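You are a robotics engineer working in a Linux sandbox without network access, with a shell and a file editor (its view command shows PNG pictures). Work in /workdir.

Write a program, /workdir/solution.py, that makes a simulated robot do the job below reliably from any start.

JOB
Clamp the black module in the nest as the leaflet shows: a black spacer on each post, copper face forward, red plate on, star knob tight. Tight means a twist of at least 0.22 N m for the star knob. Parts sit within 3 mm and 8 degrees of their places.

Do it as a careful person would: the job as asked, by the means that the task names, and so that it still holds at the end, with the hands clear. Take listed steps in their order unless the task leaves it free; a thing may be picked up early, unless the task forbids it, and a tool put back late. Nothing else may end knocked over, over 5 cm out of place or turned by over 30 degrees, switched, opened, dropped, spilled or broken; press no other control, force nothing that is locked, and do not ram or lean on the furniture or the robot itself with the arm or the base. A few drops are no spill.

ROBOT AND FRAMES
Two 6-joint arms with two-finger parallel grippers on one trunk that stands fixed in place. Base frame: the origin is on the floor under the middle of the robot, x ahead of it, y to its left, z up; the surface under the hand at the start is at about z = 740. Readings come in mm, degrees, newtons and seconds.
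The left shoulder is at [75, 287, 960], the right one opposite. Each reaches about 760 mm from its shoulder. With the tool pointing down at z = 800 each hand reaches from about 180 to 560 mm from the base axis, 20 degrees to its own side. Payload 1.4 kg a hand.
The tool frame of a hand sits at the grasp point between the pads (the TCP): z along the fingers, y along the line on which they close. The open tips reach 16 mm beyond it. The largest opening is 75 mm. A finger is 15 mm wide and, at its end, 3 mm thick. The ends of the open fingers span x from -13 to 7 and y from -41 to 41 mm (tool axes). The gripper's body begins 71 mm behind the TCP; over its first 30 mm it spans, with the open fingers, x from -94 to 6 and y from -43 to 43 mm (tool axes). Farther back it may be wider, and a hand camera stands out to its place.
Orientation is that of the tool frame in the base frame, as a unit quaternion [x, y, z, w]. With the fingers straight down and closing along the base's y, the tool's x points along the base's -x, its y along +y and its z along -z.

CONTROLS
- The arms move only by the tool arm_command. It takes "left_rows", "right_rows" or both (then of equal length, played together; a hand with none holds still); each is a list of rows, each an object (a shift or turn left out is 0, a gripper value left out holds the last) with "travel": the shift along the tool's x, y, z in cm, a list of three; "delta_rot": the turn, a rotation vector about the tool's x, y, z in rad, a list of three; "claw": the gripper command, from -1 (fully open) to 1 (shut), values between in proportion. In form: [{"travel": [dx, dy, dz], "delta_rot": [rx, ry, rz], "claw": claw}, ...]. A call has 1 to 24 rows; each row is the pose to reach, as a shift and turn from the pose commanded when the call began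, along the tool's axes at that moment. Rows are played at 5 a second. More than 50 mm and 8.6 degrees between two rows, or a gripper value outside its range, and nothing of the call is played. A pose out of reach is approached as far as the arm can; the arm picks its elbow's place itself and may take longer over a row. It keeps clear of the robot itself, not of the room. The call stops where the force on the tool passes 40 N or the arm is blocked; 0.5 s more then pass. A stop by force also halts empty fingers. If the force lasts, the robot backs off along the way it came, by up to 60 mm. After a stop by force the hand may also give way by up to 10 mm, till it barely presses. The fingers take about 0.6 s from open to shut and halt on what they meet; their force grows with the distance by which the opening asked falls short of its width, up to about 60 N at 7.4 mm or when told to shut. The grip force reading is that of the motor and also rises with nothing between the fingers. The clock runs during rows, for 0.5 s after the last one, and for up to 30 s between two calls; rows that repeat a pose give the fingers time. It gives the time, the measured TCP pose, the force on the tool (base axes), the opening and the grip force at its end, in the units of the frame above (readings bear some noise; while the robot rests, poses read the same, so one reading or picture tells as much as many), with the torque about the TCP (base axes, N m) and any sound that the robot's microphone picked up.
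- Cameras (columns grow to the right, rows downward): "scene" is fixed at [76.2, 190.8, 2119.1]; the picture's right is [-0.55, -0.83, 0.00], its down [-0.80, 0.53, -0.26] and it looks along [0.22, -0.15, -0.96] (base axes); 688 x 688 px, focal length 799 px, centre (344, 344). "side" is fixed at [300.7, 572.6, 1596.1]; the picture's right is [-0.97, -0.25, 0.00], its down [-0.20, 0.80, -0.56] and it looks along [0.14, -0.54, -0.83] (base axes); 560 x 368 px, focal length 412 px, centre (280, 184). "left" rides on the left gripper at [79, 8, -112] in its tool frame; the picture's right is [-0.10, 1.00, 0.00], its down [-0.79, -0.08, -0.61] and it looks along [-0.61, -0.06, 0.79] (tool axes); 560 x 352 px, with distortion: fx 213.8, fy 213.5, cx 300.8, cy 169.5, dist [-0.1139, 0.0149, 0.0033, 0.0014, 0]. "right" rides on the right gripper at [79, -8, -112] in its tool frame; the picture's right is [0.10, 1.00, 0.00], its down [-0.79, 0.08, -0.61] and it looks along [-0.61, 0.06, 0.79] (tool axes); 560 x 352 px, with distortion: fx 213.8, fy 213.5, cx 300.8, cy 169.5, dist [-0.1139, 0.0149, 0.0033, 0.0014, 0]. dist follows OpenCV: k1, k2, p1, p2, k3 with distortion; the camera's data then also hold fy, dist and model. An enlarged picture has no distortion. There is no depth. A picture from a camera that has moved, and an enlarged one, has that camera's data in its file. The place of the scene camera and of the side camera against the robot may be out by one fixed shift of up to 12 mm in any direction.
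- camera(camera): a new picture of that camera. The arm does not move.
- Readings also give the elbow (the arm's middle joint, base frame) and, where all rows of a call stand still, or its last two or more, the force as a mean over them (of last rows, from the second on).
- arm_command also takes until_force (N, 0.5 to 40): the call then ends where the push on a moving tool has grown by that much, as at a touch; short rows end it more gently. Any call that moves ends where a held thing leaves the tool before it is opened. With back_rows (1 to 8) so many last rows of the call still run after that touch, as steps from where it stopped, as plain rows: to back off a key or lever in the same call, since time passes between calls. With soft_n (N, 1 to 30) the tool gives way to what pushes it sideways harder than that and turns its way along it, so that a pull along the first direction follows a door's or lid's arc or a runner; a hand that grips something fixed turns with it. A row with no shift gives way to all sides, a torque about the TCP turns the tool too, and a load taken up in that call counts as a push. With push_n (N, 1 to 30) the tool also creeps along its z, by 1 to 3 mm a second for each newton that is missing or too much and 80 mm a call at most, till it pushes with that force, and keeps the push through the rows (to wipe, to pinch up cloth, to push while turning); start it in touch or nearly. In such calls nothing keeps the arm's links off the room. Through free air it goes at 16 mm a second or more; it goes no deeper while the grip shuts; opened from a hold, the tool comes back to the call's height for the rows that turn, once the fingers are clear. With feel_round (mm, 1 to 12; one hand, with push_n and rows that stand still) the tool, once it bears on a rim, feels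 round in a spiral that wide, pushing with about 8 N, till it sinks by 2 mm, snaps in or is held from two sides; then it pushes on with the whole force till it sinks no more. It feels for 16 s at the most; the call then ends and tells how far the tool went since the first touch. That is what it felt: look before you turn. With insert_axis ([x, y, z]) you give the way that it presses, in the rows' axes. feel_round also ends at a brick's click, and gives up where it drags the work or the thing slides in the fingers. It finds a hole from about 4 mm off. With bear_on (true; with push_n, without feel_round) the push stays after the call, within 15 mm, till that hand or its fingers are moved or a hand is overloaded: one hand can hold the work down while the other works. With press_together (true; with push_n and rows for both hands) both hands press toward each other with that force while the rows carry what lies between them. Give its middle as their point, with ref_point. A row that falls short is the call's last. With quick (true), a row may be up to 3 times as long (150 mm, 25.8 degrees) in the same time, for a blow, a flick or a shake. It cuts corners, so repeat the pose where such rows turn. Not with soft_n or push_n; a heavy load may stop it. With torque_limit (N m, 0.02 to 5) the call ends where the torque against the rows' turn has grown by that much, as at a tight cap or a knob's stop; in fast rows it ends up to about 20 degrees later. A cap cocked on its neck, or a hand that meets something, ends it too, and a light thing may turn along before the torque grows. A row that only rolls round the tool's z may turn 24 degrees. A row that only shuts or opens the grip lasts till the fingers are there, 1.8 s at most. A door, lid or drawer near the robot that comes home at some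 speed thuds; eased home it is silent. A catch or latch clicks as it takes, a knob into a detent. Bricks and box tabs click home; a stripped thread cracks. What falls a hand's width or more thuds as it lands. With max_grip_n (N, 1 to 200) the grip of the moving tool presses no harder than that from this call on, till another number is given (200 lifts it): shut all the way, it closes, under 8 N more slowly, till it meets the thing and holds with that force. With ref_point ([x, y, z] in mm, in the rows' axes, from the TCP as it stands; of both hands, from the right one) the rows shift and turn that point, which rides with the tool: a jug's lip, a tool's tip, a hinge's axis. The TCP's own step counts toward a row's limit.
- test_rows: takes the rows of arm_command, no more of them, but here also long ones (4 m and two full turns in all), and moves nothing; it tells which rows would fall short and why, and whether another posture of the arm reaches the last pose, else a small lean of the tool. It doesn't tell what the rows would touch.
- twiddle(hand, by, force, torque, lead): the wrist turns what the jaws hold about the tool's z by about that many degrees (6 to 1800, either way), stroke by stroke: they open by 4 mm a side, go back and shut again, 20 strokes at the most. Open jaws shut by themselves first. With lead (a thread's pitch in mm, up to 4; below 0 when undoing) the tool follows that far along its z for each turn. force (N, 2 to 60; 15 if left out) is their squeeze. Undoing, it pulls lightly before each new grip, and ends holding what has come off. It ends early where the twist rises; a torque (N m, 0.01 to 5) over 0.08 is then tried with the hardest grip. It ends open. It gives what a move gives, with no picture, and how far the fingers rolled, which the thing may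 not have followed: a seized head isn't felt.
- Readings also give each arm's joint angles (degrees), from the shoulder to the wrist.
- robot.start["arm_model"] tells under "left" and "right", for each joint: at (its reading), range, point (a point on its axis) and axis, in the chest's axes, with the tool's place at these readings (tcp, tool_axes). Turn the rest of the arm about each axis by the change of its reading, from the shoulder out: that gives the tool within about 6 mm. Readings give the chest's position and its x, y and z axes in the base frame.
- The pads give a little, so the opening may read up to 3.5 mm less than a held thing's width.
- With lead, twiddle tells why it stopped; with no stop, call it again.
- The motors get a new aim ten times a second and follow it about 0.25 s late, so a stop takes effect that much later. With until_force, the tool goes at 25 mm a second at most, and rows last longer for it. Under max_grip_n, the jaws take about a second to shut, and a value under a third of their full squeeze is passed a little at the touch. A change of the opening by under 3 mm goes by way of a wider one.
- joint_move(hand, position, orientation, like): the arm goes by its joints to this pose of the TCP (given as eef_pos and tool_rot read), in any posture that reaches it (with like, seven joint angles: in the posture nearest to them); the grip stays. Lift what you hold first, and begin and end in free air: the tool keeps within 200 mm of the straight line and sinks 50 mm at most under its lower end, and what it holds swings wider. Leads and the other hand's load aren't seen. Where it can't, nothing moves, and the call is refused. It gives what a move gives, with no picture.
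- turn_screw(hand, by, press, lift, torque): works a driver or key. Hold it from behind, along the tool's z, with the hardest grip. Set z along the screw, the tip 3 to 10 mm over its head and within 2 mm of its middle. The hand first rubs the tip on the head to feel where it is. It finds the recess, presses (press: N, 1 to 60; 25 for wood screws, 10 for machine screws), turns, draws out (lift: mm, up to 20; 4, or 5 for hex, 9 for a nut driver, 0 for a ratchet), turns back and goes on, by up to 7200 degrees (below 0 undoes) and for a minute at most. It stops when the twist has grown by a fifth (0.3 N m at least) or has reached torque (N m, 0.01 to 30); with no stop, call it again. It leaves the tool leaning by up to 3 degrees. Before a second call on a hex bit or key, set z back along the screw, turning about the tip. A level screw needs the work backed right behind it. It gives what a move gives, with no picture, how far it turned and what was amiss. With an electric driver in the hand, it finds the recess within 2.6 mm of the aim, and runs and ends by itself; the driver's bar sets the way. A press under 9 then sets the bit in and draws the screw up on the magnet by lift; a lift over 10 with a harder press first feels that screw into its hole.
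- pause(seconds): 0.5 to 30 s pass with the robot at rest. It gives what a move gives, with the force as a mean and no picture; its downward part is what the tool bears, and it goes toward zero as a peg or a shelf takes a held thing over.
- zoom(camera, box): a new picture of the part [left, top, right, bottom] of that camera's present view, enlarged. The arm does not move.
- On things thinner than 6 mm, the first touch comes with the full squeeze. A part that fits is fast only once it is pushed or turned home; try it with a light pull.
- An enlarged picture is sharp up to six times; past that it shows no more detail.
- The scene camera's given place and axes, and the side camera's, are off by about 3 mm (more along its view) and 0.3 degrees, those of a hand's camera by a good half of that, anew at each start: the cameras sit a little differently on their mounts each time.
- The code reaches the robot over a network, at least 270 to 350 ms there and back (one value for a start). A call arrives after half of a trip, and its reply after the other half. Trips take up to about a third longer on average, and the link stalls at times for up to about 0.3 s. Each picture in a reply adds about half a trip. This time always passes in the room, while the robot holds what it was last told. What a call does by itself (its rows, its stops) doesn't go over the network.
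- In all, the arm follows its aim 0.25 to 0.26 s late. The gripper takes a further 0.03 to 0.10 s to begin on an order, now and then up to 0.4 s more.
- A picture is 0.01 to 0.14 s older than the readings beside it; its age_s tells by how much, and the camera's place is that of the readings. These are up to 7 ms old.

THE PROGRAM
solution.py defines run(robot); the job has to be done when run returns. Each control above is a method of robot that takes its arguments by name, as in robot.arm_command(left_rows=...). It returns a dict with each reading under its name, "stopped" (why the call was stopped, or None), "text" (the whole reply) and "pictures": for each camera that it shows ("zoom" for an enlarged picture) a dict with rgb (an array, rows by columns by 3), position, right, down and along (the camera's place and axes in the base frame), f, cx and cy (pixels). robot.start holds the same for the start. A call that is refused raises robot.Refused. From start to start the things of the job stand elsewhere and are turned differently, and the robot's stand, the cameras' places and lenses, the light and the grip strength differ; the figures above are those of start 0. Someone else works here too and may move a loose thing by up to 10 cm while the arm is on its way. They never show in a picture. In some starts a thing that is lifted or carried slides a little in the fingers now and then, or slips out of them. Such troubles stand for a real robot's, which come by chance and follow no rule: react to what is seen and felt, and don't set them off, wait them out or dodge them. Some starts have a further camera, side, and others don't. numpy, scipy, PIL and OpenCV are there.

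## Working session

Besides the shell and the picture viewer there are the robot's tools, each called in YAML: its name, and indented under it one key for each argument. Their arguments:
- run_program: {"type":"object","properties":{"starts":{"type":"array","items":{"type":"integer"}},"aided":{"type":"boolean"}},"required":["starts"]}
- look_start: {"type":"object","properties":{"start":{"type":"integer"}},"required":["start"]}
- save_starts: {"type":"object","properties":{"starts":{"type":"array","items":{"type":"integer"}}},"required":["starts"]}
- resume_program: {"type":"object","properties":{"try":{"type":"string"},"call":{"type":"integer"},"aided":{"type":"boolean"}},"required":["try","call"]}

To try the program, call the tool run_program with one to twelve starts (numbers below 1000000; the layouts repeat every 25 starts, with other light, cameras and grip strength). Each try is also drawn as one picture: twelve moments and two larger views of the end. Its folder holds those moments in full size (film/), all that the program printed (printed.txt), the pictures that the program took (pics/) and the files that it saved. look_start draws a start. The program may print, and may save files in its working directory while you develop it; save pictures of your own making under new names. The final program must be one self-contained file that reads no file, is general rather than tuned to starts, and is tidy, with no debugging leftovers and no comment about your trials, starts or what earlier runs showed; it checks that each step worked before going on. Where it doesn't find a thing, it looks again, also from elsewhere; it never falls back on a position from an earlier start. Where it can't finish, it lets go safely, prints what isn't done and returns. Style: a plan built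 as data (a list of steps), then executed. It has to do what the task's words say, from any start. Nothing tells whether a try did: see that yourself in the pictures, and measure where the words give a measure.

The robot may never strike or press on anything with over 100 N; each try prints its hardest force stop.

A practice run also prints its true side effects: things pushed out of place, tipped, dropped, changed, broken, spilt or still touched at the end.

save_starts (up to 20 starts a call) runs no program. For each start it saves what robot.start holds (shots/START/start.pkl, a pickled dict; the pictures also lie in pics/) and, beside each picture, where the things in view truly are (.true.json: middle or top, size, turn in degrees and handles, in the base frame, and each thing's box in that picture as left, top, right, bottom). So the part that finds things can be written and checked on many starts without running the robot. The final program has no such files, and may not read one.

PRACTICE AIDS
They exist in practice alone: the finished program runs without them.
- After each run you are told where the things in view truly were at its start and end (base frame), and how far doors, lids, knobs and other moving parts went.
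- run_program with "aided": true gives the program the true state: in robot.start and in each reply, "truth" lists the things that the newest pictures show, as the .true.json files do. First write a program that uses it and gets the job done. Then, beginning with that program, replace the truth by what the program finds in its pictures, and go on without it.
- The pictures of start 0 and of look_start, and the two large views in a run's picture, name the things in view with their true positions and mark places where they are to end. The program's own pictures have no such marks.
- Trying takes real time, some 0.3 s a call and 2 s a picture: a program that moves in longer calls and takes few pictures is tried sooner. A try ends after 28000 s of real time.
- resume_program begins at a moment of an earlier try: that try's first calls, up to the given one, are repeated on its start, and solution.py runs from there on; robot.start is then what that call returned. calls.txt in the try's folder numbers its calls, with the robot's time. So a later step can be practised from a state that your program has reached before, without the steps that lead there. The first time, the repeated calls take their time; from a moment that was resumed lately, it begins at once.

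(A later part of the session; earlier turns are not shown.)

```bash
cd /workdir; cat src/60_planner.py
```

```text
# ---------------------------------------------------------------- choosing grips and ways

CARRY_Z = TABLE_Z + STUD_TOP + 10
LEANS = [(tilt, 0) for tilt in (0, 10, 20, 27, 33, 38)]
FAR_LEANS = [(tilt, 0) for tilt in (44, 50, 55, 59)]
QUARTER_TURN_LEANS = [(35, -20), (-30, 20)]
OPENING = 11.0
STROKE = 60 * DEG
RELAY_COST, EASY = 6.0, 30.0
HOOK_GAP, DRAW, FOLLOWS = 40.0, 90.0, 0.75
FINGER = np.r_[fingers(0)[2].points, filled(fingers(0)[2:3], 4.5), filled(fingers(0)[3:], 13)]
CARRIAGE = filled([box((-94, 6), (26, 28), (-70, -52), BLACK)], 13)
CAMERA = Solid([(x, y, z) for x, z in ((101.5, -123), (89, -107), (71, -120), (84, -136)) for y in (-21, 21)], BLACK)
BODY = np.r_[filled([box((-94, 6), (-46, 46), (-101, -54), BLACK), box((-15, 75), (-8, 8), (-130, -118), BLACK)], 18),
             CAMERA.points, filled([CAMERA], 14)]
WRIST = np.array([(-out, u, v) for out in (50, 70, 90) for u, v in circle(0, 0, 32, 10)])


def hand_points(gap):
    finger = np.r_[FINGER, CARRIAGE] + (0, gap / 2, 0)
    return np.r_[finger, finger * (1, -1, 1), BODY]


def placed(Ts, points):
    """The points under each of many poses."""
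    return points @ np.swapaxes(Ts[..., :3, :3], -1, -2) + Ts[..., None, :3, 3]


def occupied(arm, Ts, points):
    """The hand's points under many tool poses, and those of the wrist, which does not roll with the tool."""
    unroll = Rotation.from_rotvec(np.outer(arm.roughly(Ts)[:, 5], (0, 0, 1))).as_matrix()
    return np.concatenate([placed(Ts, points), placed(Ts, WRIST @ unroll + arm.chain.wrist)], 1)


class Grips:
    """The ways to hold a kind: tool poses in its frame, for each side and lean.

    A side is a rest of the kind (its number), the hand's turn (degrees), the width gripped, the place of the
    fingertips and a cost of taking it so. A lean is the hand's tilt (degrees) and how far beyond that place it grips.
    """

    def __init__(self, kind, sides, leans):
        rests, _, self.widths, _, self.costs = (np.array(column) for column in zip(*sides))
        self.hands, self.standing = np.array([hand_points(width + OPENING) for width in self.widths]), rests == 0
        self.alike = np.eye(len(sides), dtype=bool) | np.outer(self.standing, self.standing) & (kind.period < np.pi)
        self.centred = np.array([beyond == 0 for _, beyond in leans])
        self.T = np.array([[inv(kind.rests[rest]) @ self.grip(turn * DEG, tips, tilt * DEG, beyond)
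                            for tilt, beyond in leans]
                           for rest, turn, _, tips, _ in sides])

    @staticmethod
    def grip(turn, tips, tilt, beyond):
        R = pointing(turn, tilt)
        pinch = R @ (-2, 0, 9) - rot([0, 0, turn])[:, 0] * beyond
        return pose(R, np.subtract(tips, (*pinch[:2], (FINGER @ R.T)[:, 2].min())))


GRIPS = {
    SPACER: Grips(SPACER, [(0, turn, 22, (0, 0, 3.5), 0) for turn in range(0, 360, 15)]
                  + [(1, turn, 22 if turn % 180 else 16, (0, 0, 3.5), 0) for turn in range(0, 360, 90)],
                  LEANS + [(-20, 0)]),
    KNOB: Grips(KNOB, [(0, turn, 35, (0, 0, 21.5), np.inf if turn % 60 else 0) for turn in range(0, 360, 15)]
                + [(rest, turn, 38.5, (0, y, 10), 0) for rest, y in ((1, -9), (2, -11)) for turn in (90, 270)],
                LEANS + FAR_LEANS + [(-33, 0)]),
    PLATE: Grips(PLATE, [(0, turn, 60 if turn % 180 else 10, (0, -10, 8.5), 0) for turn in range(0, 360, 90)],
                 LEANS + FAR_LEANS),
    MODULE: Grips(MODULE, [(rest, turn, 20, (0, 0, 21.5), 0) for rest in (0, 1) for turn in (0, 180)]
                  + [(rest, turn, 42, tips, cost) for rest in (2, 3) for turn in (0, 180)
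                     for tips, cost in (((0, 0, 3.5), 0), ((-22, 0, 12), 25), ((22, 0, 12), 25))],
                  LEANS + FAR_LEANS + QUARTER_TURN_LEANS)}


def hook(turn, side):
    """The tool pose, rolled onto one side, in which the lower finger lies over a spacer's far rim."""
    R = pointing(turn, 65 * DEG) @ rot([0, 0, side * np.pi / 2])
    return pose(R, rot([0, 0, turn]) @ (18, 0, 14) - R @ (0, -side * (HOOK_GAP / 2 + 2.6), 16))


HOOKS = np.array([hook(turn * DEG, side) for turn in range(0, 360, 15) for side in (-1, 1)])


def drawn(tool, distance):
    """The level shift by a distance against the way in which the fingers point."""
    return shift(*-distance * tool[:2, 2] / norm(tool[:2, 2]))


def crampedness(room, slack):
    return 30 / np.clip(room, 1, 15) + 60 / np.clip(slack, 1, 25)


def costs(bench, arm, thing, T):
    """What each grip costs with a thing at pose T: inf where it is out of reach or has no room."""
    grips = GRIPS[thing.kind]
    tools = T @ grips.T
    above = shift(z=CARRY_Z - thing.kind.heights(T).min()) @ tools
    q = arm.roughly(tools)
    slack = np.minimum(arm.chain.slack(q), arm.chain.slack(arm.roughly(above)))
    room = (tools[..., 2, :3] @ BODY.T + tools[..., 2, 3:]).min(-1) - TABLE_Z - 4
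    closes_level = np.abs((thing.kind.rest(T) @ grips.T)[..., 2, 1]) < 0.1
    usable = (slack > 3) & (room > 1.5) & closes_level
    if usable.any():
        points = occupied(arm, tools[usable], grips.hands[np.nonzero(usable)[0]])
        room[usable] = np.minimum(room[usable], bench.room(np.concatenate([points, points + (0, 0, 25)], 1), thing))
    tilt = np.arccos(np.clip(-tools[..., 2, 2], -1, 1))
    cost = crampedness(room, slack) + (tilt / (20 * DEG)) ** 2
    for failed in arm.failed_at:
        cost += 10 * (np.abs(q - failed).max(-1) < 8 * DEG)
    return np.where(usable & (room > 1.5), cost + (q[..., 5] / 1.2) ** 2 + 6 * q[..., 4] ** 2, np.inf)


def roomiest_gap(bench, thing, tool, width):
    """The opening that keeps the fingers farthest both from a thing of this width and from its neighbours."""
    def clearance(gap):
        points = apply(tool, hand_points(gap))
        return min((gap - width) / 2, bench.room(np.r_[points, points + (0, 0, 25)], thing) + OPENING / 2 - 3)
    return max(np.minimum(width + OPENING + np.arange(0, 11, 2), 75), key=clearance)


def stroke_costs(bench, arm, knob, T):
    """What each grip on the knob costs at the worst point of a clockwise stroke that begins with it."""
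    cost = costs(bench, arm, knob, T)[GRIPS[KNOB].standing]
    return np.max([np.roll(cost, k, 0) for k in range(1 + round(len(cost) * STROKE / (2 * np.pi)))], axis=0)


class Transfer:
    """The cheapest way for one arm to take a thing from one pose and set it down at another."""

    def __init__(self, arm, thing, goal, take, leave, final=False):
        grips = GRIPS[thing.kind]
        total = np.where(grips.alike[..., None], (take + grips.costs[:, None])[:, None] + leave, np.inf)
        first, second, lean = np.unravel_index(total.argmin(), total.shape)
        self.arm, self.thing, self.cost, self.final = arm, thing, total.min(), final
        self.grip, self.width = grips.T[first, lean], grips.widths[first]
        self.goal = goal @ grips.T[second, lean] @ inv(self.grip)


def free_poses(bench, thing):
    """Poses on the table where a thing can be set down for a new grip.

    A fallen one may also be stood up or put on end, and a spacer left on its rim to drop flat.
    """
    kind, now = thing.kind, thing.kind.rest(thing.T)
    rests = [rest for rest in kind.rests
             if rest is now or tilt_of(now) > 1 and (rest[2, 2] > 0.2 or abs(rest[2, 0]) > 0.5)]
    if kind is SPACER and tilt_of(now) > 1:
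        rests.append(kind.grounded((35, 0, 0)))
    stances = [upright(0, 0, TABLE_Z, yaw * DEG) @ rest for rest in rests
               for yaw in (range(0, 360, 20) if kind.period > np.pi or tilt_of(rest) > 0.1 else [0])]
    body, spots, poses = filled(kind.bulk, 12), [], []
    for x, y, _ in sorted(bench.spots, key=lambda spot: np.hypot(spot[0] - 340, 0.6 * (spot[1] - 0.3 * thing.T[1, 3]))):
        if len(spots) < 14 and all(np.hypot(x - u, y - v) > 40 for u, v in spots):
            Ts = shift(x, y) @ np.array(stances)
            Ts = Ts[bench.room(placed(Ts, body), thing) > 18]
            spots += [(x, y)] * bool(len(Ts))
            poses += list(Ts)
    return poses


def choose(bench, arms, things, goal):
    """The next transfer that brings one of the things to a goal, by way of up to three free poses if need be."""
    def cheapest(transfers):
        return min(transfers, key=lambda transfer: transfer.cost)

    take = {(arm, thing): costs(bench, arm, thing, thing.T) for arm in arms for thing in things}
    leave = {arm: np.where(GRIPS[things[0].kind].centred, costs(bench, arm, things[0], goal), np.inf) for arm in arms}
    best = cheapest(Transfer(arm, thing, goal, cost, leave[arm], final=True) for (arm, thing), cost in take.items())
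    if best.cost < EASY:
        return best
    thing = min(take, key=lambda key: take[key].min())[1]
    relays = [(T, {arm: costs(bench, arm, thing, T) for arm in arms}) for T in free_poses(bench, thing)]
    for _ in range(3 if relays else 0):
        onward = [RELAY_COST + min(Transfer(arm, thing, goal, there[arm], leave[arm]).cost for arm in arms)
                  for _, there in relays]
        best = cheapest([best] + [Transfer(arm, thing, T, take[arm, thing], there[arm] + rest)
                                  for (T, there), rest in zip(relays, onward) for arm in arms])
        leave = {arm: np.min([there[arm] + rest for (_, there), rest in zip(relays, onward)], axis=0) for arm in arms}
    return best


def choose_hook(bench, arms, spacer):
    """An arm and a hook with which a standing spacer can be drawn to where it is easier to grip, or None."""
    def gripping(T):
        return min(costs(bench, arm, spacer, T).min() for arm in arms)

    best, least = None, gripping(spacer.T) - 3
    for arm, grip in itertools.product(arms if tilt_of(spacer.T) < 0.1 else (), HOOKS):
        shifts = np.array([drawn(spacer.T @ grip, distance) for distance in np.linspace(0, DRAW, 5)])
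        tools = np.concatenate([shift(z=height) @ shifts @ spacer.T @ grip for height in (-8, 30, CARRY_Z - TABLE_Z)])
        slack, end = arm.chain.slack(arm.roughly(tools)).min(), drawn(tools[0], FOLLOWS * DRAW) @ spacer.T
        if slack > 3 and any(norm(spot[:2] - end[:2, 3]) < 25 for spot in bench.spots):
            room = min(bench.room(occupied(arm, tools, hand_points(HOOK_GAP)), spacer).min(),
                       bench.room(placed(shifts @ spacer.T, SPACER.corners), spacer).min())
            cost = crampedness(room, slack) + min(gripping(end), 40) if room > 3 else np.inf
            if cost < least:
                best, least = (arm, spacer, grip), cost
    return best


def route(bench, arm, goal, gap):
    """Readings along a free way from where the arm is to a true pose."""
    points, but = hand_points(gap), ()
    if arm.held is not None:
        points, but = np.r_[points, apply(arm.grip, filled(arm.held.kind.bulk, 12))], (arm.held,)
    start = arm.T
    ways = []
    for back, up in ((0, 0), (30, 20), (70, 30), (120, 50)):
        corners = [start, shift(-back, 0, up) @ start, shift(-back, 0, up) @ goal, goal] if back else [start, goal]
        if min(arm.chain.slack(arm.readings(T)) for T in corners[1:-1] or [goal]) < -2:
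            continue
        Ts = []
        for A, B in zip(corners, corners[1:]):
            first, last = arm.readings(A), arm.readings(B)
            count = 2 + int(max(norm(A[:3, 3] - B[:3, 3]) / 26, np.abs(last - first).max() / (5.5 * DEG)))
            for part in eased(count):
                T = arm.truly(first + (last - first) * part)
                Ts.append(shift(z=A[2, 3] + (B[2, 3] - A[2, 3]) * part - T[2, 3]) @ T)
        room = bench.room(occupied(arm, np.array(Ts), points), *but)
        ways.append((room.min(), Ts))
        if room.min() >= min(10, room[0] - 1, room[-1] - 1):
            break
    room, Ts = max(ways, key=lambda way: way[0], default=(0, []))
    if room < 2:
        raise Trouble("no free way for the arm")
    return [arm.readings(T) for T in Ts]


def viewpoints(bench, arm, target):
    """Tool poses, clear of everything, from which the hand's camera sees a point."""
    Ts = []
    for yaw, tilt, away in itertools.product(range(-120, 121, 20), (-10, 5, 20, 35), (200, 260, 320)):
        R = pointing(yaw * DEG, tilt * DEG)
        Ts.append(pose(R, target - R @ (arm.mount[:3, 3] + away * np.array([-0.4, 0, 0.917]))))
    Ts = np.array(Ts)
    Ts = Ts[(arm.chain.slack(arm.roughly(Ts)) > 10) & (Ts[:, 2, 3] > CARRY_Z + 35)]
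    return Ts[bench.room(occupied(arm, Ts, hand_points(75))) > 39]
```

```bash
cd /workdir; cat src/70_skills.py src/80_plan.py
```

```text
# ---------------------------------------------------------------- skills

HOLD_SIGMA = spread((1.5, 0.6, 1.5), (0.4, 0.8, 0.4))
SLID_SIGMA = HOLD_SIGMA * (4, 1.5, 4, 2, 12, 2)
PECKS = [(0, 0), (0, 0), (1.8, 0), (-1.8, 0), (0, 1.8), (0, -1.8)]
TIGHT, GUARD = 0.55, 0.9


class Worker:
    def __init__(self, robot):
        self.robot, self.bench = robot, Bench()
        self.arms = [Arm(robot, name) for name in ("left", "right")]
        self.cameras = [Camera(robot, name) for name in ("scene", "side") if name in robot.start["pictures"]]
        self.busy, self.searches = None, 0

    # ---- moving

    def nearest_arm(self, point):
        """The arm to send to a point; the working one is spared a change for a small gain."""
        return min(self.arms, key=lambda arm: norm(point - arm.chain.base) - 50 * (arm is self.busy))

    def park(self):
        """Draws the working arm back beside its shoulder, out of the other's way and the cameras' view."""
        arm = self.busy
        if arm is not None:
            turn = np.sign(arm.chain.base[1]) * 65 * DEG
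            self.travel(arm, pose(pointing(turn, 0), arm.chain.base + 215 * np.array([np.cos(turn), np.sin(turn), 0])))
        self.busy = None

    def rise(self, arm):
        lowest = apply(arm.T, hand_points(0))[:, 2].min()
        if arm.held is not None:
            lowest = min(lowest, arm.held.kind.heights(arm.T @ arm.grip).min())
        tops = [thing.kind.heights(thing.T).max() for thing in self.bench.things
                if thing.kind in (KNOB, MODULE) and thing is not arm.held]
        clear = max([CARRY_Z] + [top + 12 for top in tops])
        if lowest < clear - 3:
            arm.line(shift(z=clear - lowest) @ arm.T, 18)

    def travel(self, arm, goal, gap=None):
        if self.busy is not arm:
            self.park()
        self.busy = arm
        arm.play(arm.leading(route(self.bench, arm, goal, arm.gap if gap is None else gap)), gap)
        if not arm.command_known:
            with suppress(self.robot.Refused):
                arm.jump(arm.readings(goal))

    # ---- looking

    def in_the_way(self, arm, *but):
        """All that a hand's camera may see besides the given things."""
        scene = [(fingers(arm.gap, UNKNOWN, 1.0), arm.T)] + self.bench.scene(arm.held, *but)
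        if arm.held is not None and arm.held not in but:
            scene.append((arm.held.kind.solids, arm.T @ arm.grip))
        return scene

    def survey_from(self, arm):
        self.bench.survey(arm.look(), arm.look, [(fingers(arm.gap, UNKNOWN, 6.0), arm.T)])

    def survey_room(self, camera):
        self.park()
        self.bench.survey(camera.picture(), camera.picture)

    def overlook(self, arm, target, rank=0):
        """Brings a hand's camera to one of the places from which it looks down on a point."""
        options = viewpoints(self.bench, arm, target)
        if not len(options):
            raise Trouble("no place to look from")
        eyes = (options @ arm.mount)[:, :3, 3] - target
        order = np.argsort(np.hypot(*eyes[:, :2].T) - eyes[:, 2] + 40 * np.abs(arm.roughly(options)[:, 5]))
        self.travel(arm, options[order[rank * len(order) // 3]], 60)

    def survey_near(self, target):
        arm = self.nearest_arm(target)
        self.overlook(arm, target, self.searches % 3)
        self.survey_from(arm)

    @staticmethod
    def look_until(found, looks):
        for look, where in looks:
            if not found():
                try:
                    look(where)
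                except Trouble as trouble:
                    print(f"While searching: {trouble}")

    def search(self):
        """Looks for the parts that are not accounted for, from one place after another."""
        bench = self.bench
        looks = [(self.survey_near, np.r_[bench.fallen[kind][:2], TABLE_Z])
                 for kind in bench.missing() if kind in bench.fallen]
        if not looks and self.busy is not None:
            looks.append((self.survey_from, self.busy))
        looks.append((self.survey_room, self.cameras[0]))
        looks += [(self.survey_near, apply(bench.nest.T, (x, -50, 0))) for x in (-280, -90, 90, 280)]
        self.look_until(lambda: not bench.missing(), looks)
        self.searches += bool(bench.fallen)
        for kind in bench.missing():
            bench.fallen.setdefault(kind, bench.nest.T[:3, 3])

    def calibrate(self, arm):
        """Learns where the arm and its fingers truly are, from views of the nest in unlike postures."""
        nest = self.bench.nest
        options = viewpoints(self.bench, arm, apply(nest.T, (0, 0, 25)))
        postures, tried, views = arm.roughly(options), [], []
        while len(arm.sightings) < 5 and len(tried) < min(9, len(options)):
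            apart = np.linalg.norm(postures[:, None] - postures[tried], axis=2)
            tried.append((apart.min(1) if tried else arm.chain.slack(postures)).argmax())
            self.travel(arm, options[tried[-1]], 60)
            doubt = 20 if len(arm.sightings) > 1 else 45
            view = arm.look(np.r_[nest.cage(doubt / 2), apply(arm.T, [(0, -45, 0), (0, 45, 0)])])
            others = self.in_the_way(arm)[:1]
            guesses = [shift(*view.T[:3, 2] * deeper) @ nest.T @ upright(0, 0, 0, yaw * DEG)
                       for deeper in (-doubt / 2, 0, doubt / 2) for yaw in (-4, 0, 4)]
            found = sweep(view, NEST.solids, guesses, others, int(doubt * view.f / 200))
            fit = Fit([view], NEST.solids, found, spread(20, 4), others, reaches=(16, 10, 6, 3, 3))
            if fit.share > 0.55 and fit.count > 60:
                arm.sightings.append((arm.q.copy(), nest.T @ inv(fit.T) @ view.T))
                arm.calibrate()
            view.T = arm.mount
            views.append(view)
        if len(arm.sightings) < 3:
            raise Trouble(f"the {arm.name} hand's camera does not find the nest")
        if views:
            arm.mount = inv(Fit(views, fingers(arm.gap), np.eye(4), spread(2, 0.001), reaches=(8, 5, 3)).T) @ arm.mount
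            arm.calibrate()

    def sight(self, arm, thing, T, reach):
        """Where the hand's camera sees a loose thing that should lie within reach of pose T.

        A thing that was seen a moment ago and is now hidden behind another keeps its pose.
        """
        view, kind = arm.look(thing.cage(reach + 4, T)), thing.kind
        others, yaws = self.in_the_way(arm, thing), (-6, 0, 6)
        if reach > 8:
            whole = view.inside(view.project(apply(T, kind.corners))).all()
            fit, agrees = self.bench.locate(view, kind, T, yaws, reach, others, trust=1.15 if whole else 2)
        elif len(Outline(view, kind.solids, T, others).points) < 24:
            return T
        else:
            tilt = 3 if tilt_of(T @ inv(kind.rest(T))) > DEG else 0.5
            fit = Fit([view], kind.solids, T, spread(2, (tilt, tilt, 1 if kind.shows_yaw(T) else 0.01)), others,
                      (20, 10, 5, 3, 3), kind.footing(T))
            if fit.share < 0.8:
                fit = max(fit, self.bench.match(view, kind, T, yaws, reach, others), key=lambda fit: fit.merit)
            agrees = 1.0 if fit.share > 0.8 else agreement(view, kind.solids, fit.T, others)
        note("sight", [(round(fit.share, 2), fit.count, round(agrees, 2))])
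        if fit.share < 0.55 or fit.count < 12 or agrees < (0.78 if reach > 8 else 0.6):
            self.bench.lose(thing, T)
            raise Trouble(f"the {kind.name} is not where it was seen")
        return kind.levelled(fit.T)

    def resight(self, arm, thing):
        """Where a loose part is seen before it is touched; None if it lies otherwise than was planned for."""
        seen, planned = self.sight(arm, thing, thing.T, 30), thing.T
        thing.T = thing.kind.settled(seen)
        change = between(planned, thing.T)
        return seen if norm(change[:3]) < 8 and norm(change[3:]) < 12 * DEG else None

    def sight_nest(self, arm, T, doubt, view=None):
        """Refines the nest's pose as the hand's camera sees it, by its own edges and the parts on its posts."""
        nest = self.bench.nest
        view = view or arm.look(nest.cage(0, T))
        on_posts = [thing for thing in self.bench.things if thing.fixed and thing.kind in (SPACER, PLATE)]
        solids = NEST.solids + [solid.moved(inv(nest.T) @ thing.T) for thing in on_posts for solid in thing.kind.solids]
        others = [(part, T @ inv(nest.T) @ at) for part, at in self.bench.scene(arm.held, nest, *on_posts)]
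        others += self.in_the_way(arm, *[thing for thing in self.bench.things if thing is not arm.held])
        fit = Fit([view], solids, T, spread(doubt, 0.4), others, (8, 5, 3, 2) if doubt < 2 else (14, 8, 5, 3, 2))
        return fit.T if fit.share > 0.5 else T

    def sight_held(self, arm):
        """Measures how the part sits in the fingers, in which it may have slid or swung."""
        thing, guess = arm.held, arm.T @ arm.grip
        view, solids, others = arm.look(thing.cage(6, guess)), thing.kind.solids, self.in_the_way(arm, thing)
        fit = Fit([view], solids, guess, HOLD_SIGMA, others, (22, 12, 6, 3, 3), arm.T)
        if fit.share < 0.95:
            slides = [arm.T @ nudge([0, 0, out, 0, swing * DEG, 0]) @ arm.grip
                      for out in (0, 6) for swing in range(-24, 25, 6)]
            found = sweep(view, solids, slides, others, int(view.f / 16))
            wide = Fit([view], solids, guess, SLID_SIGMA, others, (16, 10, 6, 3, 3), arm.T, found)
            if wide.share > fit.share + 0.05 and wide.count > 0.8 * fit.count:
                fit = wide
        if fit.share < 0.4:
            raise Trouble(f"the {thing.kind.name} does not sit well in the fingers")
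        arm.grip = inv(arm.T) @ fit.T

    def confirm(self, arm, thing):
        """Checks that a part stands at its place in the nest, from a second and third side if need be."""
        nest, kind = self.bench.nest, thing.kind
        for rank in range(3):
            if rank:
                self.overlook(arm, thing.T[:3, 3], rank - 1)
            view = arm.look(np.r_[nest.cage(0), thing.cage(0)])
            moved = self.sight_nest(arm, nest.T, 3, view) @ inv(nest.T)
            others = self.in_the_way(arm)[:1] + [(solids, moved @ T) for solids, T in self.bench.scene(thing)]
            place = moved @ thing.T
            fits = [Fit([view], kind.solids, place @ upright(0, 0, 0, yaw * DEG), spread(1.5, (1, 1, 3)), others)
                    for yaw in (range(0, 60, 10) if kind is KNOB else [0])]
            fit = max(fits, key=lambda fit: fit.count * fit.share)
            off = fit.T[:3, 3] - place[:3, 3]
            note("confirm", off, fit.share, fit.count, agreement(view, kind.solids, fit.T, others))
            if fit.share > 0.55 and norm(off) < 2.5 and agreement(view, kind.solids, fit.T, others) > 0.75:
                return
        raise Trouble(f"the {kind.name} is not seen at its place")

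    def keep(self, arm, thing):
        """Counts a part as in its place only if it is seen there."""
        try:
            self.confirm(arm, thing)
        except Trouble:
            self.bench.lose(thing, thing.T)
            raise

    # ---- handling

    def pick(self, transfer):
        """Grips a part and lifts it; False if it turned out to lie otherwise, so that the grip must be chosen anew."""
        arm, thing, grip = transfer.arm, transfer.thing, transfer.grip
        kind, width = thing.kind, transfer.width
        self.travel(arm, shift(z=CARRY_Z - TABLE_Z) @ thing.T @ grip, min(width + OPENING + 20, 75))
        seen = self.resight(arm, thing)
        if seen is None or arm.chain.slack(arm.roughly(thing.T @ grip)) < 0:
            return False
        rest, gap = kind.rest(seen), roomiest_gap(self.bench, thing, thing.T @ grip, width)
        hover = shift(*rest[2, :3] * (kind.heights(rest).max() + 6 - apply(rest @ grip, FINGER)[:, 2].min())) @ grip
        arm.line(seen @ hover, gap=gap)
        seen = self.sight(arm, thing, seen, 8)
        if abs(between(arm.T, seen @ hover)[1]) > (gap - width) / 2 - 3.5:
            arm.reach(seen @ hover, 1.5)
        arm.line(seen @ shift(*rest[2, :3] * 2) @ grip, 8)
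        arm.reach(seen @ grip, 1.0)
        seen = self.sight(arm, thing, seen, 5)
        arm.reach(seen @ grip, 2.5)
        off = between(arm.T, seen @ grip)
        if norm(off[:3]) > 7:
            raise Trouble(f"the fingers do not get round the {kind.name}")
        arm.play([arm.command] * 5, [(gap + width) / 2, width, 0, 0, 0])
        note("shut", off / [1, 1, 1, DEG, DEG, DEG], arm.gap)
        if abs(arm.gap - width + 1) > 4.5:
            raise Trouble(f"the fingers closed to {arm.gap:.0f} mm on the {kind.name}")
        arm.held = thing
        arm.grip = arm.first_grip = nudge(off * (1, 0, 1, 0, 1, 0)) @ inv(grip)
        self.rise(arm)
        return True

    def draw_in(self, arm, spacer, grip):
        """Draws a spacer toward the arm under one fingertip, and looks how far it has followed."""
        tool = spacer.T @ grip
        self.travel(arm, shift(z=CARRY_Z - TABLE_Z) @ drawn(tool, DRAW / 2) @ tool, HOOK_GAP)
        seen = self.resight(arm, spacer)
        if seen is None:
            return
        arm.line(shift(z=14) @ seen @ grip)
        tool = self.sight(arm, spacer, seen, 8) @ grip
        arm.reach(shift(z=12) @ tool, 1.5)
        arm.line(shift(z=-8) @ tool, 4)
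        arm.follow([shift(z=-8) @ drawn(tool, DRAW * part) @ tool for part in eased(20)])
        note("drawn", (arm.T - drawn(tool, DRAW) @ tool)[:3, 3], arm.force)
        spacer.T = drawn(tool, FOLLOWS * DRAW) @ spacer.T
        self.rise(arm)
        self.resight(arm, spacer)

    def let_go(self, arm):
        arm.held = None
        arm.open(min(arm.gap + OPENING + 1.5, 75))
        self.rise(arm)

    def set_down(self, arm, goal):
        """Lowers the held part at a free pose until the table holds it back, and lets go."""
        tool = goal @ inv(arm.first_grip)
        self.travel(arm, shift(z=CARRY_Z - TABLE_Z) @ tool)
        arm.line(shift(z=14) @ tool)
        for depth in range(2, 20, 5):
            arm.line(shift(z=-depth) @ tool, 4)
            note("setting", depth, arm.T[2, 3] - tool[2, 3], arm.force)
            if arm.T[2, 3] - tool[2, 3] > 3 - depth:
                break
        arm.held.T = arm.held.kind.settled(goal)
        self.let_go(arm)

    def fetch(self, kind, goal):
        """Takes a loose part into a hand that can bring it to its goal."""
        for _ in range(10):
            if not self.bench.loose(kind):
                raise Trouble(f"no {kind.name} is to be seen")
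            transfer = choose(self.bench, self.arms, self.bench.loose(kind), goal)
            hooking = kind is SPACER and transfer.cost > EASY and choose_hook(self.bench, self.arms, transfer.thing)
            if hooking:
                note("hook", hooking[0].name, transfer.cost, transfer.thing.T[:3, 3])
                self.draw_in(*hooking)
                continue
            if not np.isfinite(transfer.cost):
                self.bench.lose(transfer.thing, transfer.thing.T)
                raise Trouble(f"no grip brings the {kind.name} to its place")
            arm, tool = transfer.arm, transfer.thing.T @ transfer.grip
            note("transfer", kind.name, arm.name, transfer.final, round(np.arccos(-tool[2, 2]) / DEG), transfer.cost, transfer.thing.T[:3, 3], transfer.thing.T[2, :3] * 10)
            try:
                picked = self.pick(transfer)
            except Trouble:
                arm.failed_at += [arm.roughly(tool)] * (arm.held is None)
                raise
            if picked and transfer.final:
                return transfer
            if picked:
                self.set_down(arm, transfer.goal)
        raise Trouble(f"the {kind.name} cannot be brought within reach")

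    def insert(self, arm, place, entry):
        """Lowers the held part onto its place in the nest, which it first meets at the entry height above it."""
        nest, drift = self.bench.nest.T, np.zeros(2)

        def error():
            return (inv(nest) @ arm.T @ arm.grip - place)[:3, 3]

        def tool(x, y, height):
            return nest @ shift(x, y, height) @ place @ inv(arm.grip)

        def sink(aim, height):
            """Lowers the part without turning the hand; tells whether it got there."""
            arm.line(shift(*nest[:3, :3] @ (np.r_[aim, height] - error())) @ arm.T, 3.5)
            note("down", error(), arm.force)
            return error()[2] < max(height + 3.5, 3)

        def shaken_down(height):
            arm.wiggle(1.0)
            note("wiggled", error(), arm.force)
            return error()[2] < max(height + 3.5, 3)

        self.travel(arm, tool(0, 0, max(CARRY_Z - (nest @ place)[2, 3], entry + 14)))
        for offset in np.array(PECKS):
            self.sight_held(arm)
            slid = between(arm.first_grip, arm.grip)
            if norm(slid[:3]) > 9 or norm(slid[3:]) > 8 * DEG:
                raise Trouble(f"the {arm.held.kind.name} has slid in the fingers")
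            nest, aim = self.sight_nest(arm, nest, 4), offset - drift
            arm.reach(tool(*aim, entry + 6), 1.5)
            nest = self.sight_nest(arm, nest, 1.5)
            note("above", error(), aim)
            arm.trim(arm.grip[:3, 3], tool(*aim, entry + 6))
            note("trimmed", error() - (*aim, 0))
            height, going = entry - 7, sink(aim, entry - 7)
            if not going:
                drift = np.clip(drift + 0.5 * (error()[:2] - offset), -2, 2)
            while (going or shaken_down(height)) and height > -3:
                height = max(error()[2] - 11, -3)
                going = sink(offset, height)
            self.sight_held(arm)
            note("seen", error(), arm.force)
            if error()[2] < 3.5 and norm(error()[:2]) < 4.5:
                return
            arm.line(shift(z=entry + 14 - error()[2]) @ arm.T, 8)
        raise Trouble(f"the {arm.held.kind.name} does not go down onto its place")

    def recover(self):
        """Brings the working hand up empty, with what it held set down where it came from."""
        arm = self.busy
        if arm is None:
            return
        if arm.held is not None and arm.gap < EMPTY:
            self.bench.lose(arm.held, arm.T @ arm.grip)
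            arm.held = None
        if arm.held is not None:
            arm.failed_at.append(arm.roughly(arm.held.T @ inv(arm.first_grip)))
            self.rise(arm)
            self.set_down(arm, arm.held.T)
        elif arm.shut and arm.gap > EMPTY:
            self.let_go(arm)
        else:
            self.rise(arm)
            arm.open(60)

    # ---- the steps of the job

    def prepare(self):
        """Parks both arms, finds the nest and the parts, and calibrates the arms."""
        for arm in self.arms:
            self.busy = arm
            self.park()
        looks = [(self.survey_room, camera) for camera in self.cameras]
        looks += [(self.survey_near, np.array([400, y, TABLE_Z])) for y in (0, 150, -150)]
        self.look_until(lambda: self.bench.nest is not None, looks)
        if self.bench.nest is None:
            self.searches += 1
            raise Trouble("the nest is not to be seen")
        for arm in self.arms:
            self.calibrate(arm)

    def put(self, kind, place, met_at, early=0.0):
        """Brings a part to its place in the nest, which it meets at one height; it may slide the last early mm."""
        bench = self.bench
        goal = bench.nest.T @ shift(*place)
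        if kind in bench.missing() and kind in bench.fallen and norm((bench.fallen[kind] - goal[:3, 3])[:2]) < 40:
            bench.things.append(Thing(kind, goal, fixed=True))
            with suppress(Trouble):
                return self.keep(self.nearest_arm(goal[:3, 3]), bench.things[-1])
        if bench.missing():
            self.search()
        transfer = self.fetch(kind, shift(z=early) @ goal)
        arm, thing = transfer.arm, transfer.thing
        self.insert(arm, inv(bench.nest.T) @ transfer.goal, met_at - place[2] - early)
        thing.T, thing.fixed = shift(z=-early) @ transfer.goal, True
        self.let_go(arm)
        self.keep(arm, thing)

    def tighten(self):
        """Runs the knob down its stud, stroke by stroke, until the twist has risen to TIGHT."""
        knob = next(thing for thing in self.bench.things if thing.kind is KNOB)
        seat = self.bench.nest.T @ shift(*STUD, PLATE_TOP)
        options = {arm: stroke_costs(self.bench, arm, knob, seat) for arm in self.arms}
        arm = min(options, key=lambda arm: options[arm].min())
        grip = GRIPS[KNOB].T[np.unravel_index(options[arm].argmin(), options[arm].shape)]
        height, gap = knob.T[2, 3] - seat[2, 3], 2 * KNOB.radius + OPENING

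        def tool(turn, lift=0.0):
            return seat @ upright(0, 0, height + lift, -turn) @ grip

        def turned():
            return -yaw_of(inv(seat) @ arm.T @ inv(grip))

        def twist():
            return (arm.moment + np.cross(arm.T[:3, 3] - seat[:3, 3], arm.force) / 1000)[2]

        def arc(first, last, lift=0.0):
            return [tool(turn, lift) for turn in np.linspace(first, last, 2 + int(abs(last - first) / (6.8 * DEG)))[1:]]

        self.travel(arm, tool(0, 30), gap)
        seat = self.sight_nest(arm, self.bench.nest.T, 3) @ shift(*STUD, PLATE_TOP)
        arm.line(tool(0, 2), 6)
        arm.reach(tool(0), 1.5)
        arm.play([arm.command] * 3, [30, 0, 0])
        felt = 0.0
        for stroke in range(70):
            if abs(arm.gap - 37) > 6:
                raise Trouble(f"the fingers closed to {arm.gap:.0f} mm on the knob")
            marks = np.linspace(0, STROKE, 2 if height > 0 and felt < 0.3 else 4)
            for first, last in zip(marks, marks[1:]):
                try:
                    arm.follow(arc(first, last, -4 if stroke % 12 < 2 else 0), torque_limit=GUARD)
                except Trouble:
                    arm.follow([tool(turned() + 3 * DEG)] * 2)
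                    break
                note("twist", stroke, last / DEG, turned() / DEG, float(twist()), arm.gap, (inv(seat) @ arm.T @ inv(grip))[:3, 3] - (0, 0, height))
                if twist() > TIGHT:
                    break
            felt = twist()
            height = max(height - PITCH * turned() / (2 * np.pi), 0)
            knob.T = seat @ shift(z=height)
            if felt > TIGHT:
                break
            back = arm.leading([arm.readings(T) for T in arc(turned(), 0)])
            arm.play([arm.q] * 4 + back + back[-1:] * 3, [None, gap, gap, gap] + [gap] * len(back) + [30, 0, 0])
        else:
            raise Trouble("the knob does not become tight")
        self.let_go(arm)
        knob.T = self.bench.nest.T @ shift(*STUD, PLATE_TOP)
        self.confirm(arm, knob)

    def finish(self):
        """Checks the plate once more and takes the hands clear."""
        self.confirm(self.busy or self.arms[0], next(thing for thing in self.bench.things if thing.kind is PLATE))
        self.park()


# ---------------------------------------------------------------- the plan

Step = namedtuple("Step", "text skill arguments")
ATTEMPTS = 6


def build_plan():
    return [Step("find the nest and calibrate the arms", Worker.prepare, ()),
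            *[Step(f"put a spacer on post {n}", Worker.put, (SPACER, (*post, DECK), POST_TOP))
              for n, post in enumerate(POSTS, 1)],
            Step("put the module in its pocket, copper face forward", Worker.put, (MODULE, POCKET, DECK, 8)),
            Step("put the red plate on", Worker.put, (PLATE, (0, 0, DECK + SPACER.height), STUD_TOP)),
            Step("set the star knob on the stud", Worker.put, (KNOB, (*STUD, PLATE_TOP + THREAD_LENGTH), STUD_TOP)),
            Step("tighten the star knob", Worker.tighten, ()),
            Step("check the plate and take the hands clear", Worker.finish, ())]


def succeeds(robot, what, action, *arguments):
    try:
        action(*arguments)
    except (Trouble, robot.Refused, np.linalg.LinAlgError) as trouble:
        print(f"Trouble ({what}): {trouble}")
        note("TROUBLE", what, trouble)
        return False
    return True


def run(robot):
    worker, plan = Worker(robot), build_plan()
    for done, step in enumerate(plan):
        for _ in range(ATTEMPTS):
            note_step(worker, done)
            if succeeds(robot, step.text, step.skill, worker, *step.arguments):
                break
            for _ in range(3):
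                if succeeds(robot, "free the hand", worker.recover):
                    break
        else:
            succeeds(robot, "take the hands clear", worker.park)
            print("Not done: " + "; ".join(step.text for step in plan[done:]))
            return
    print("The module is clamped and the knob is tight.")
```

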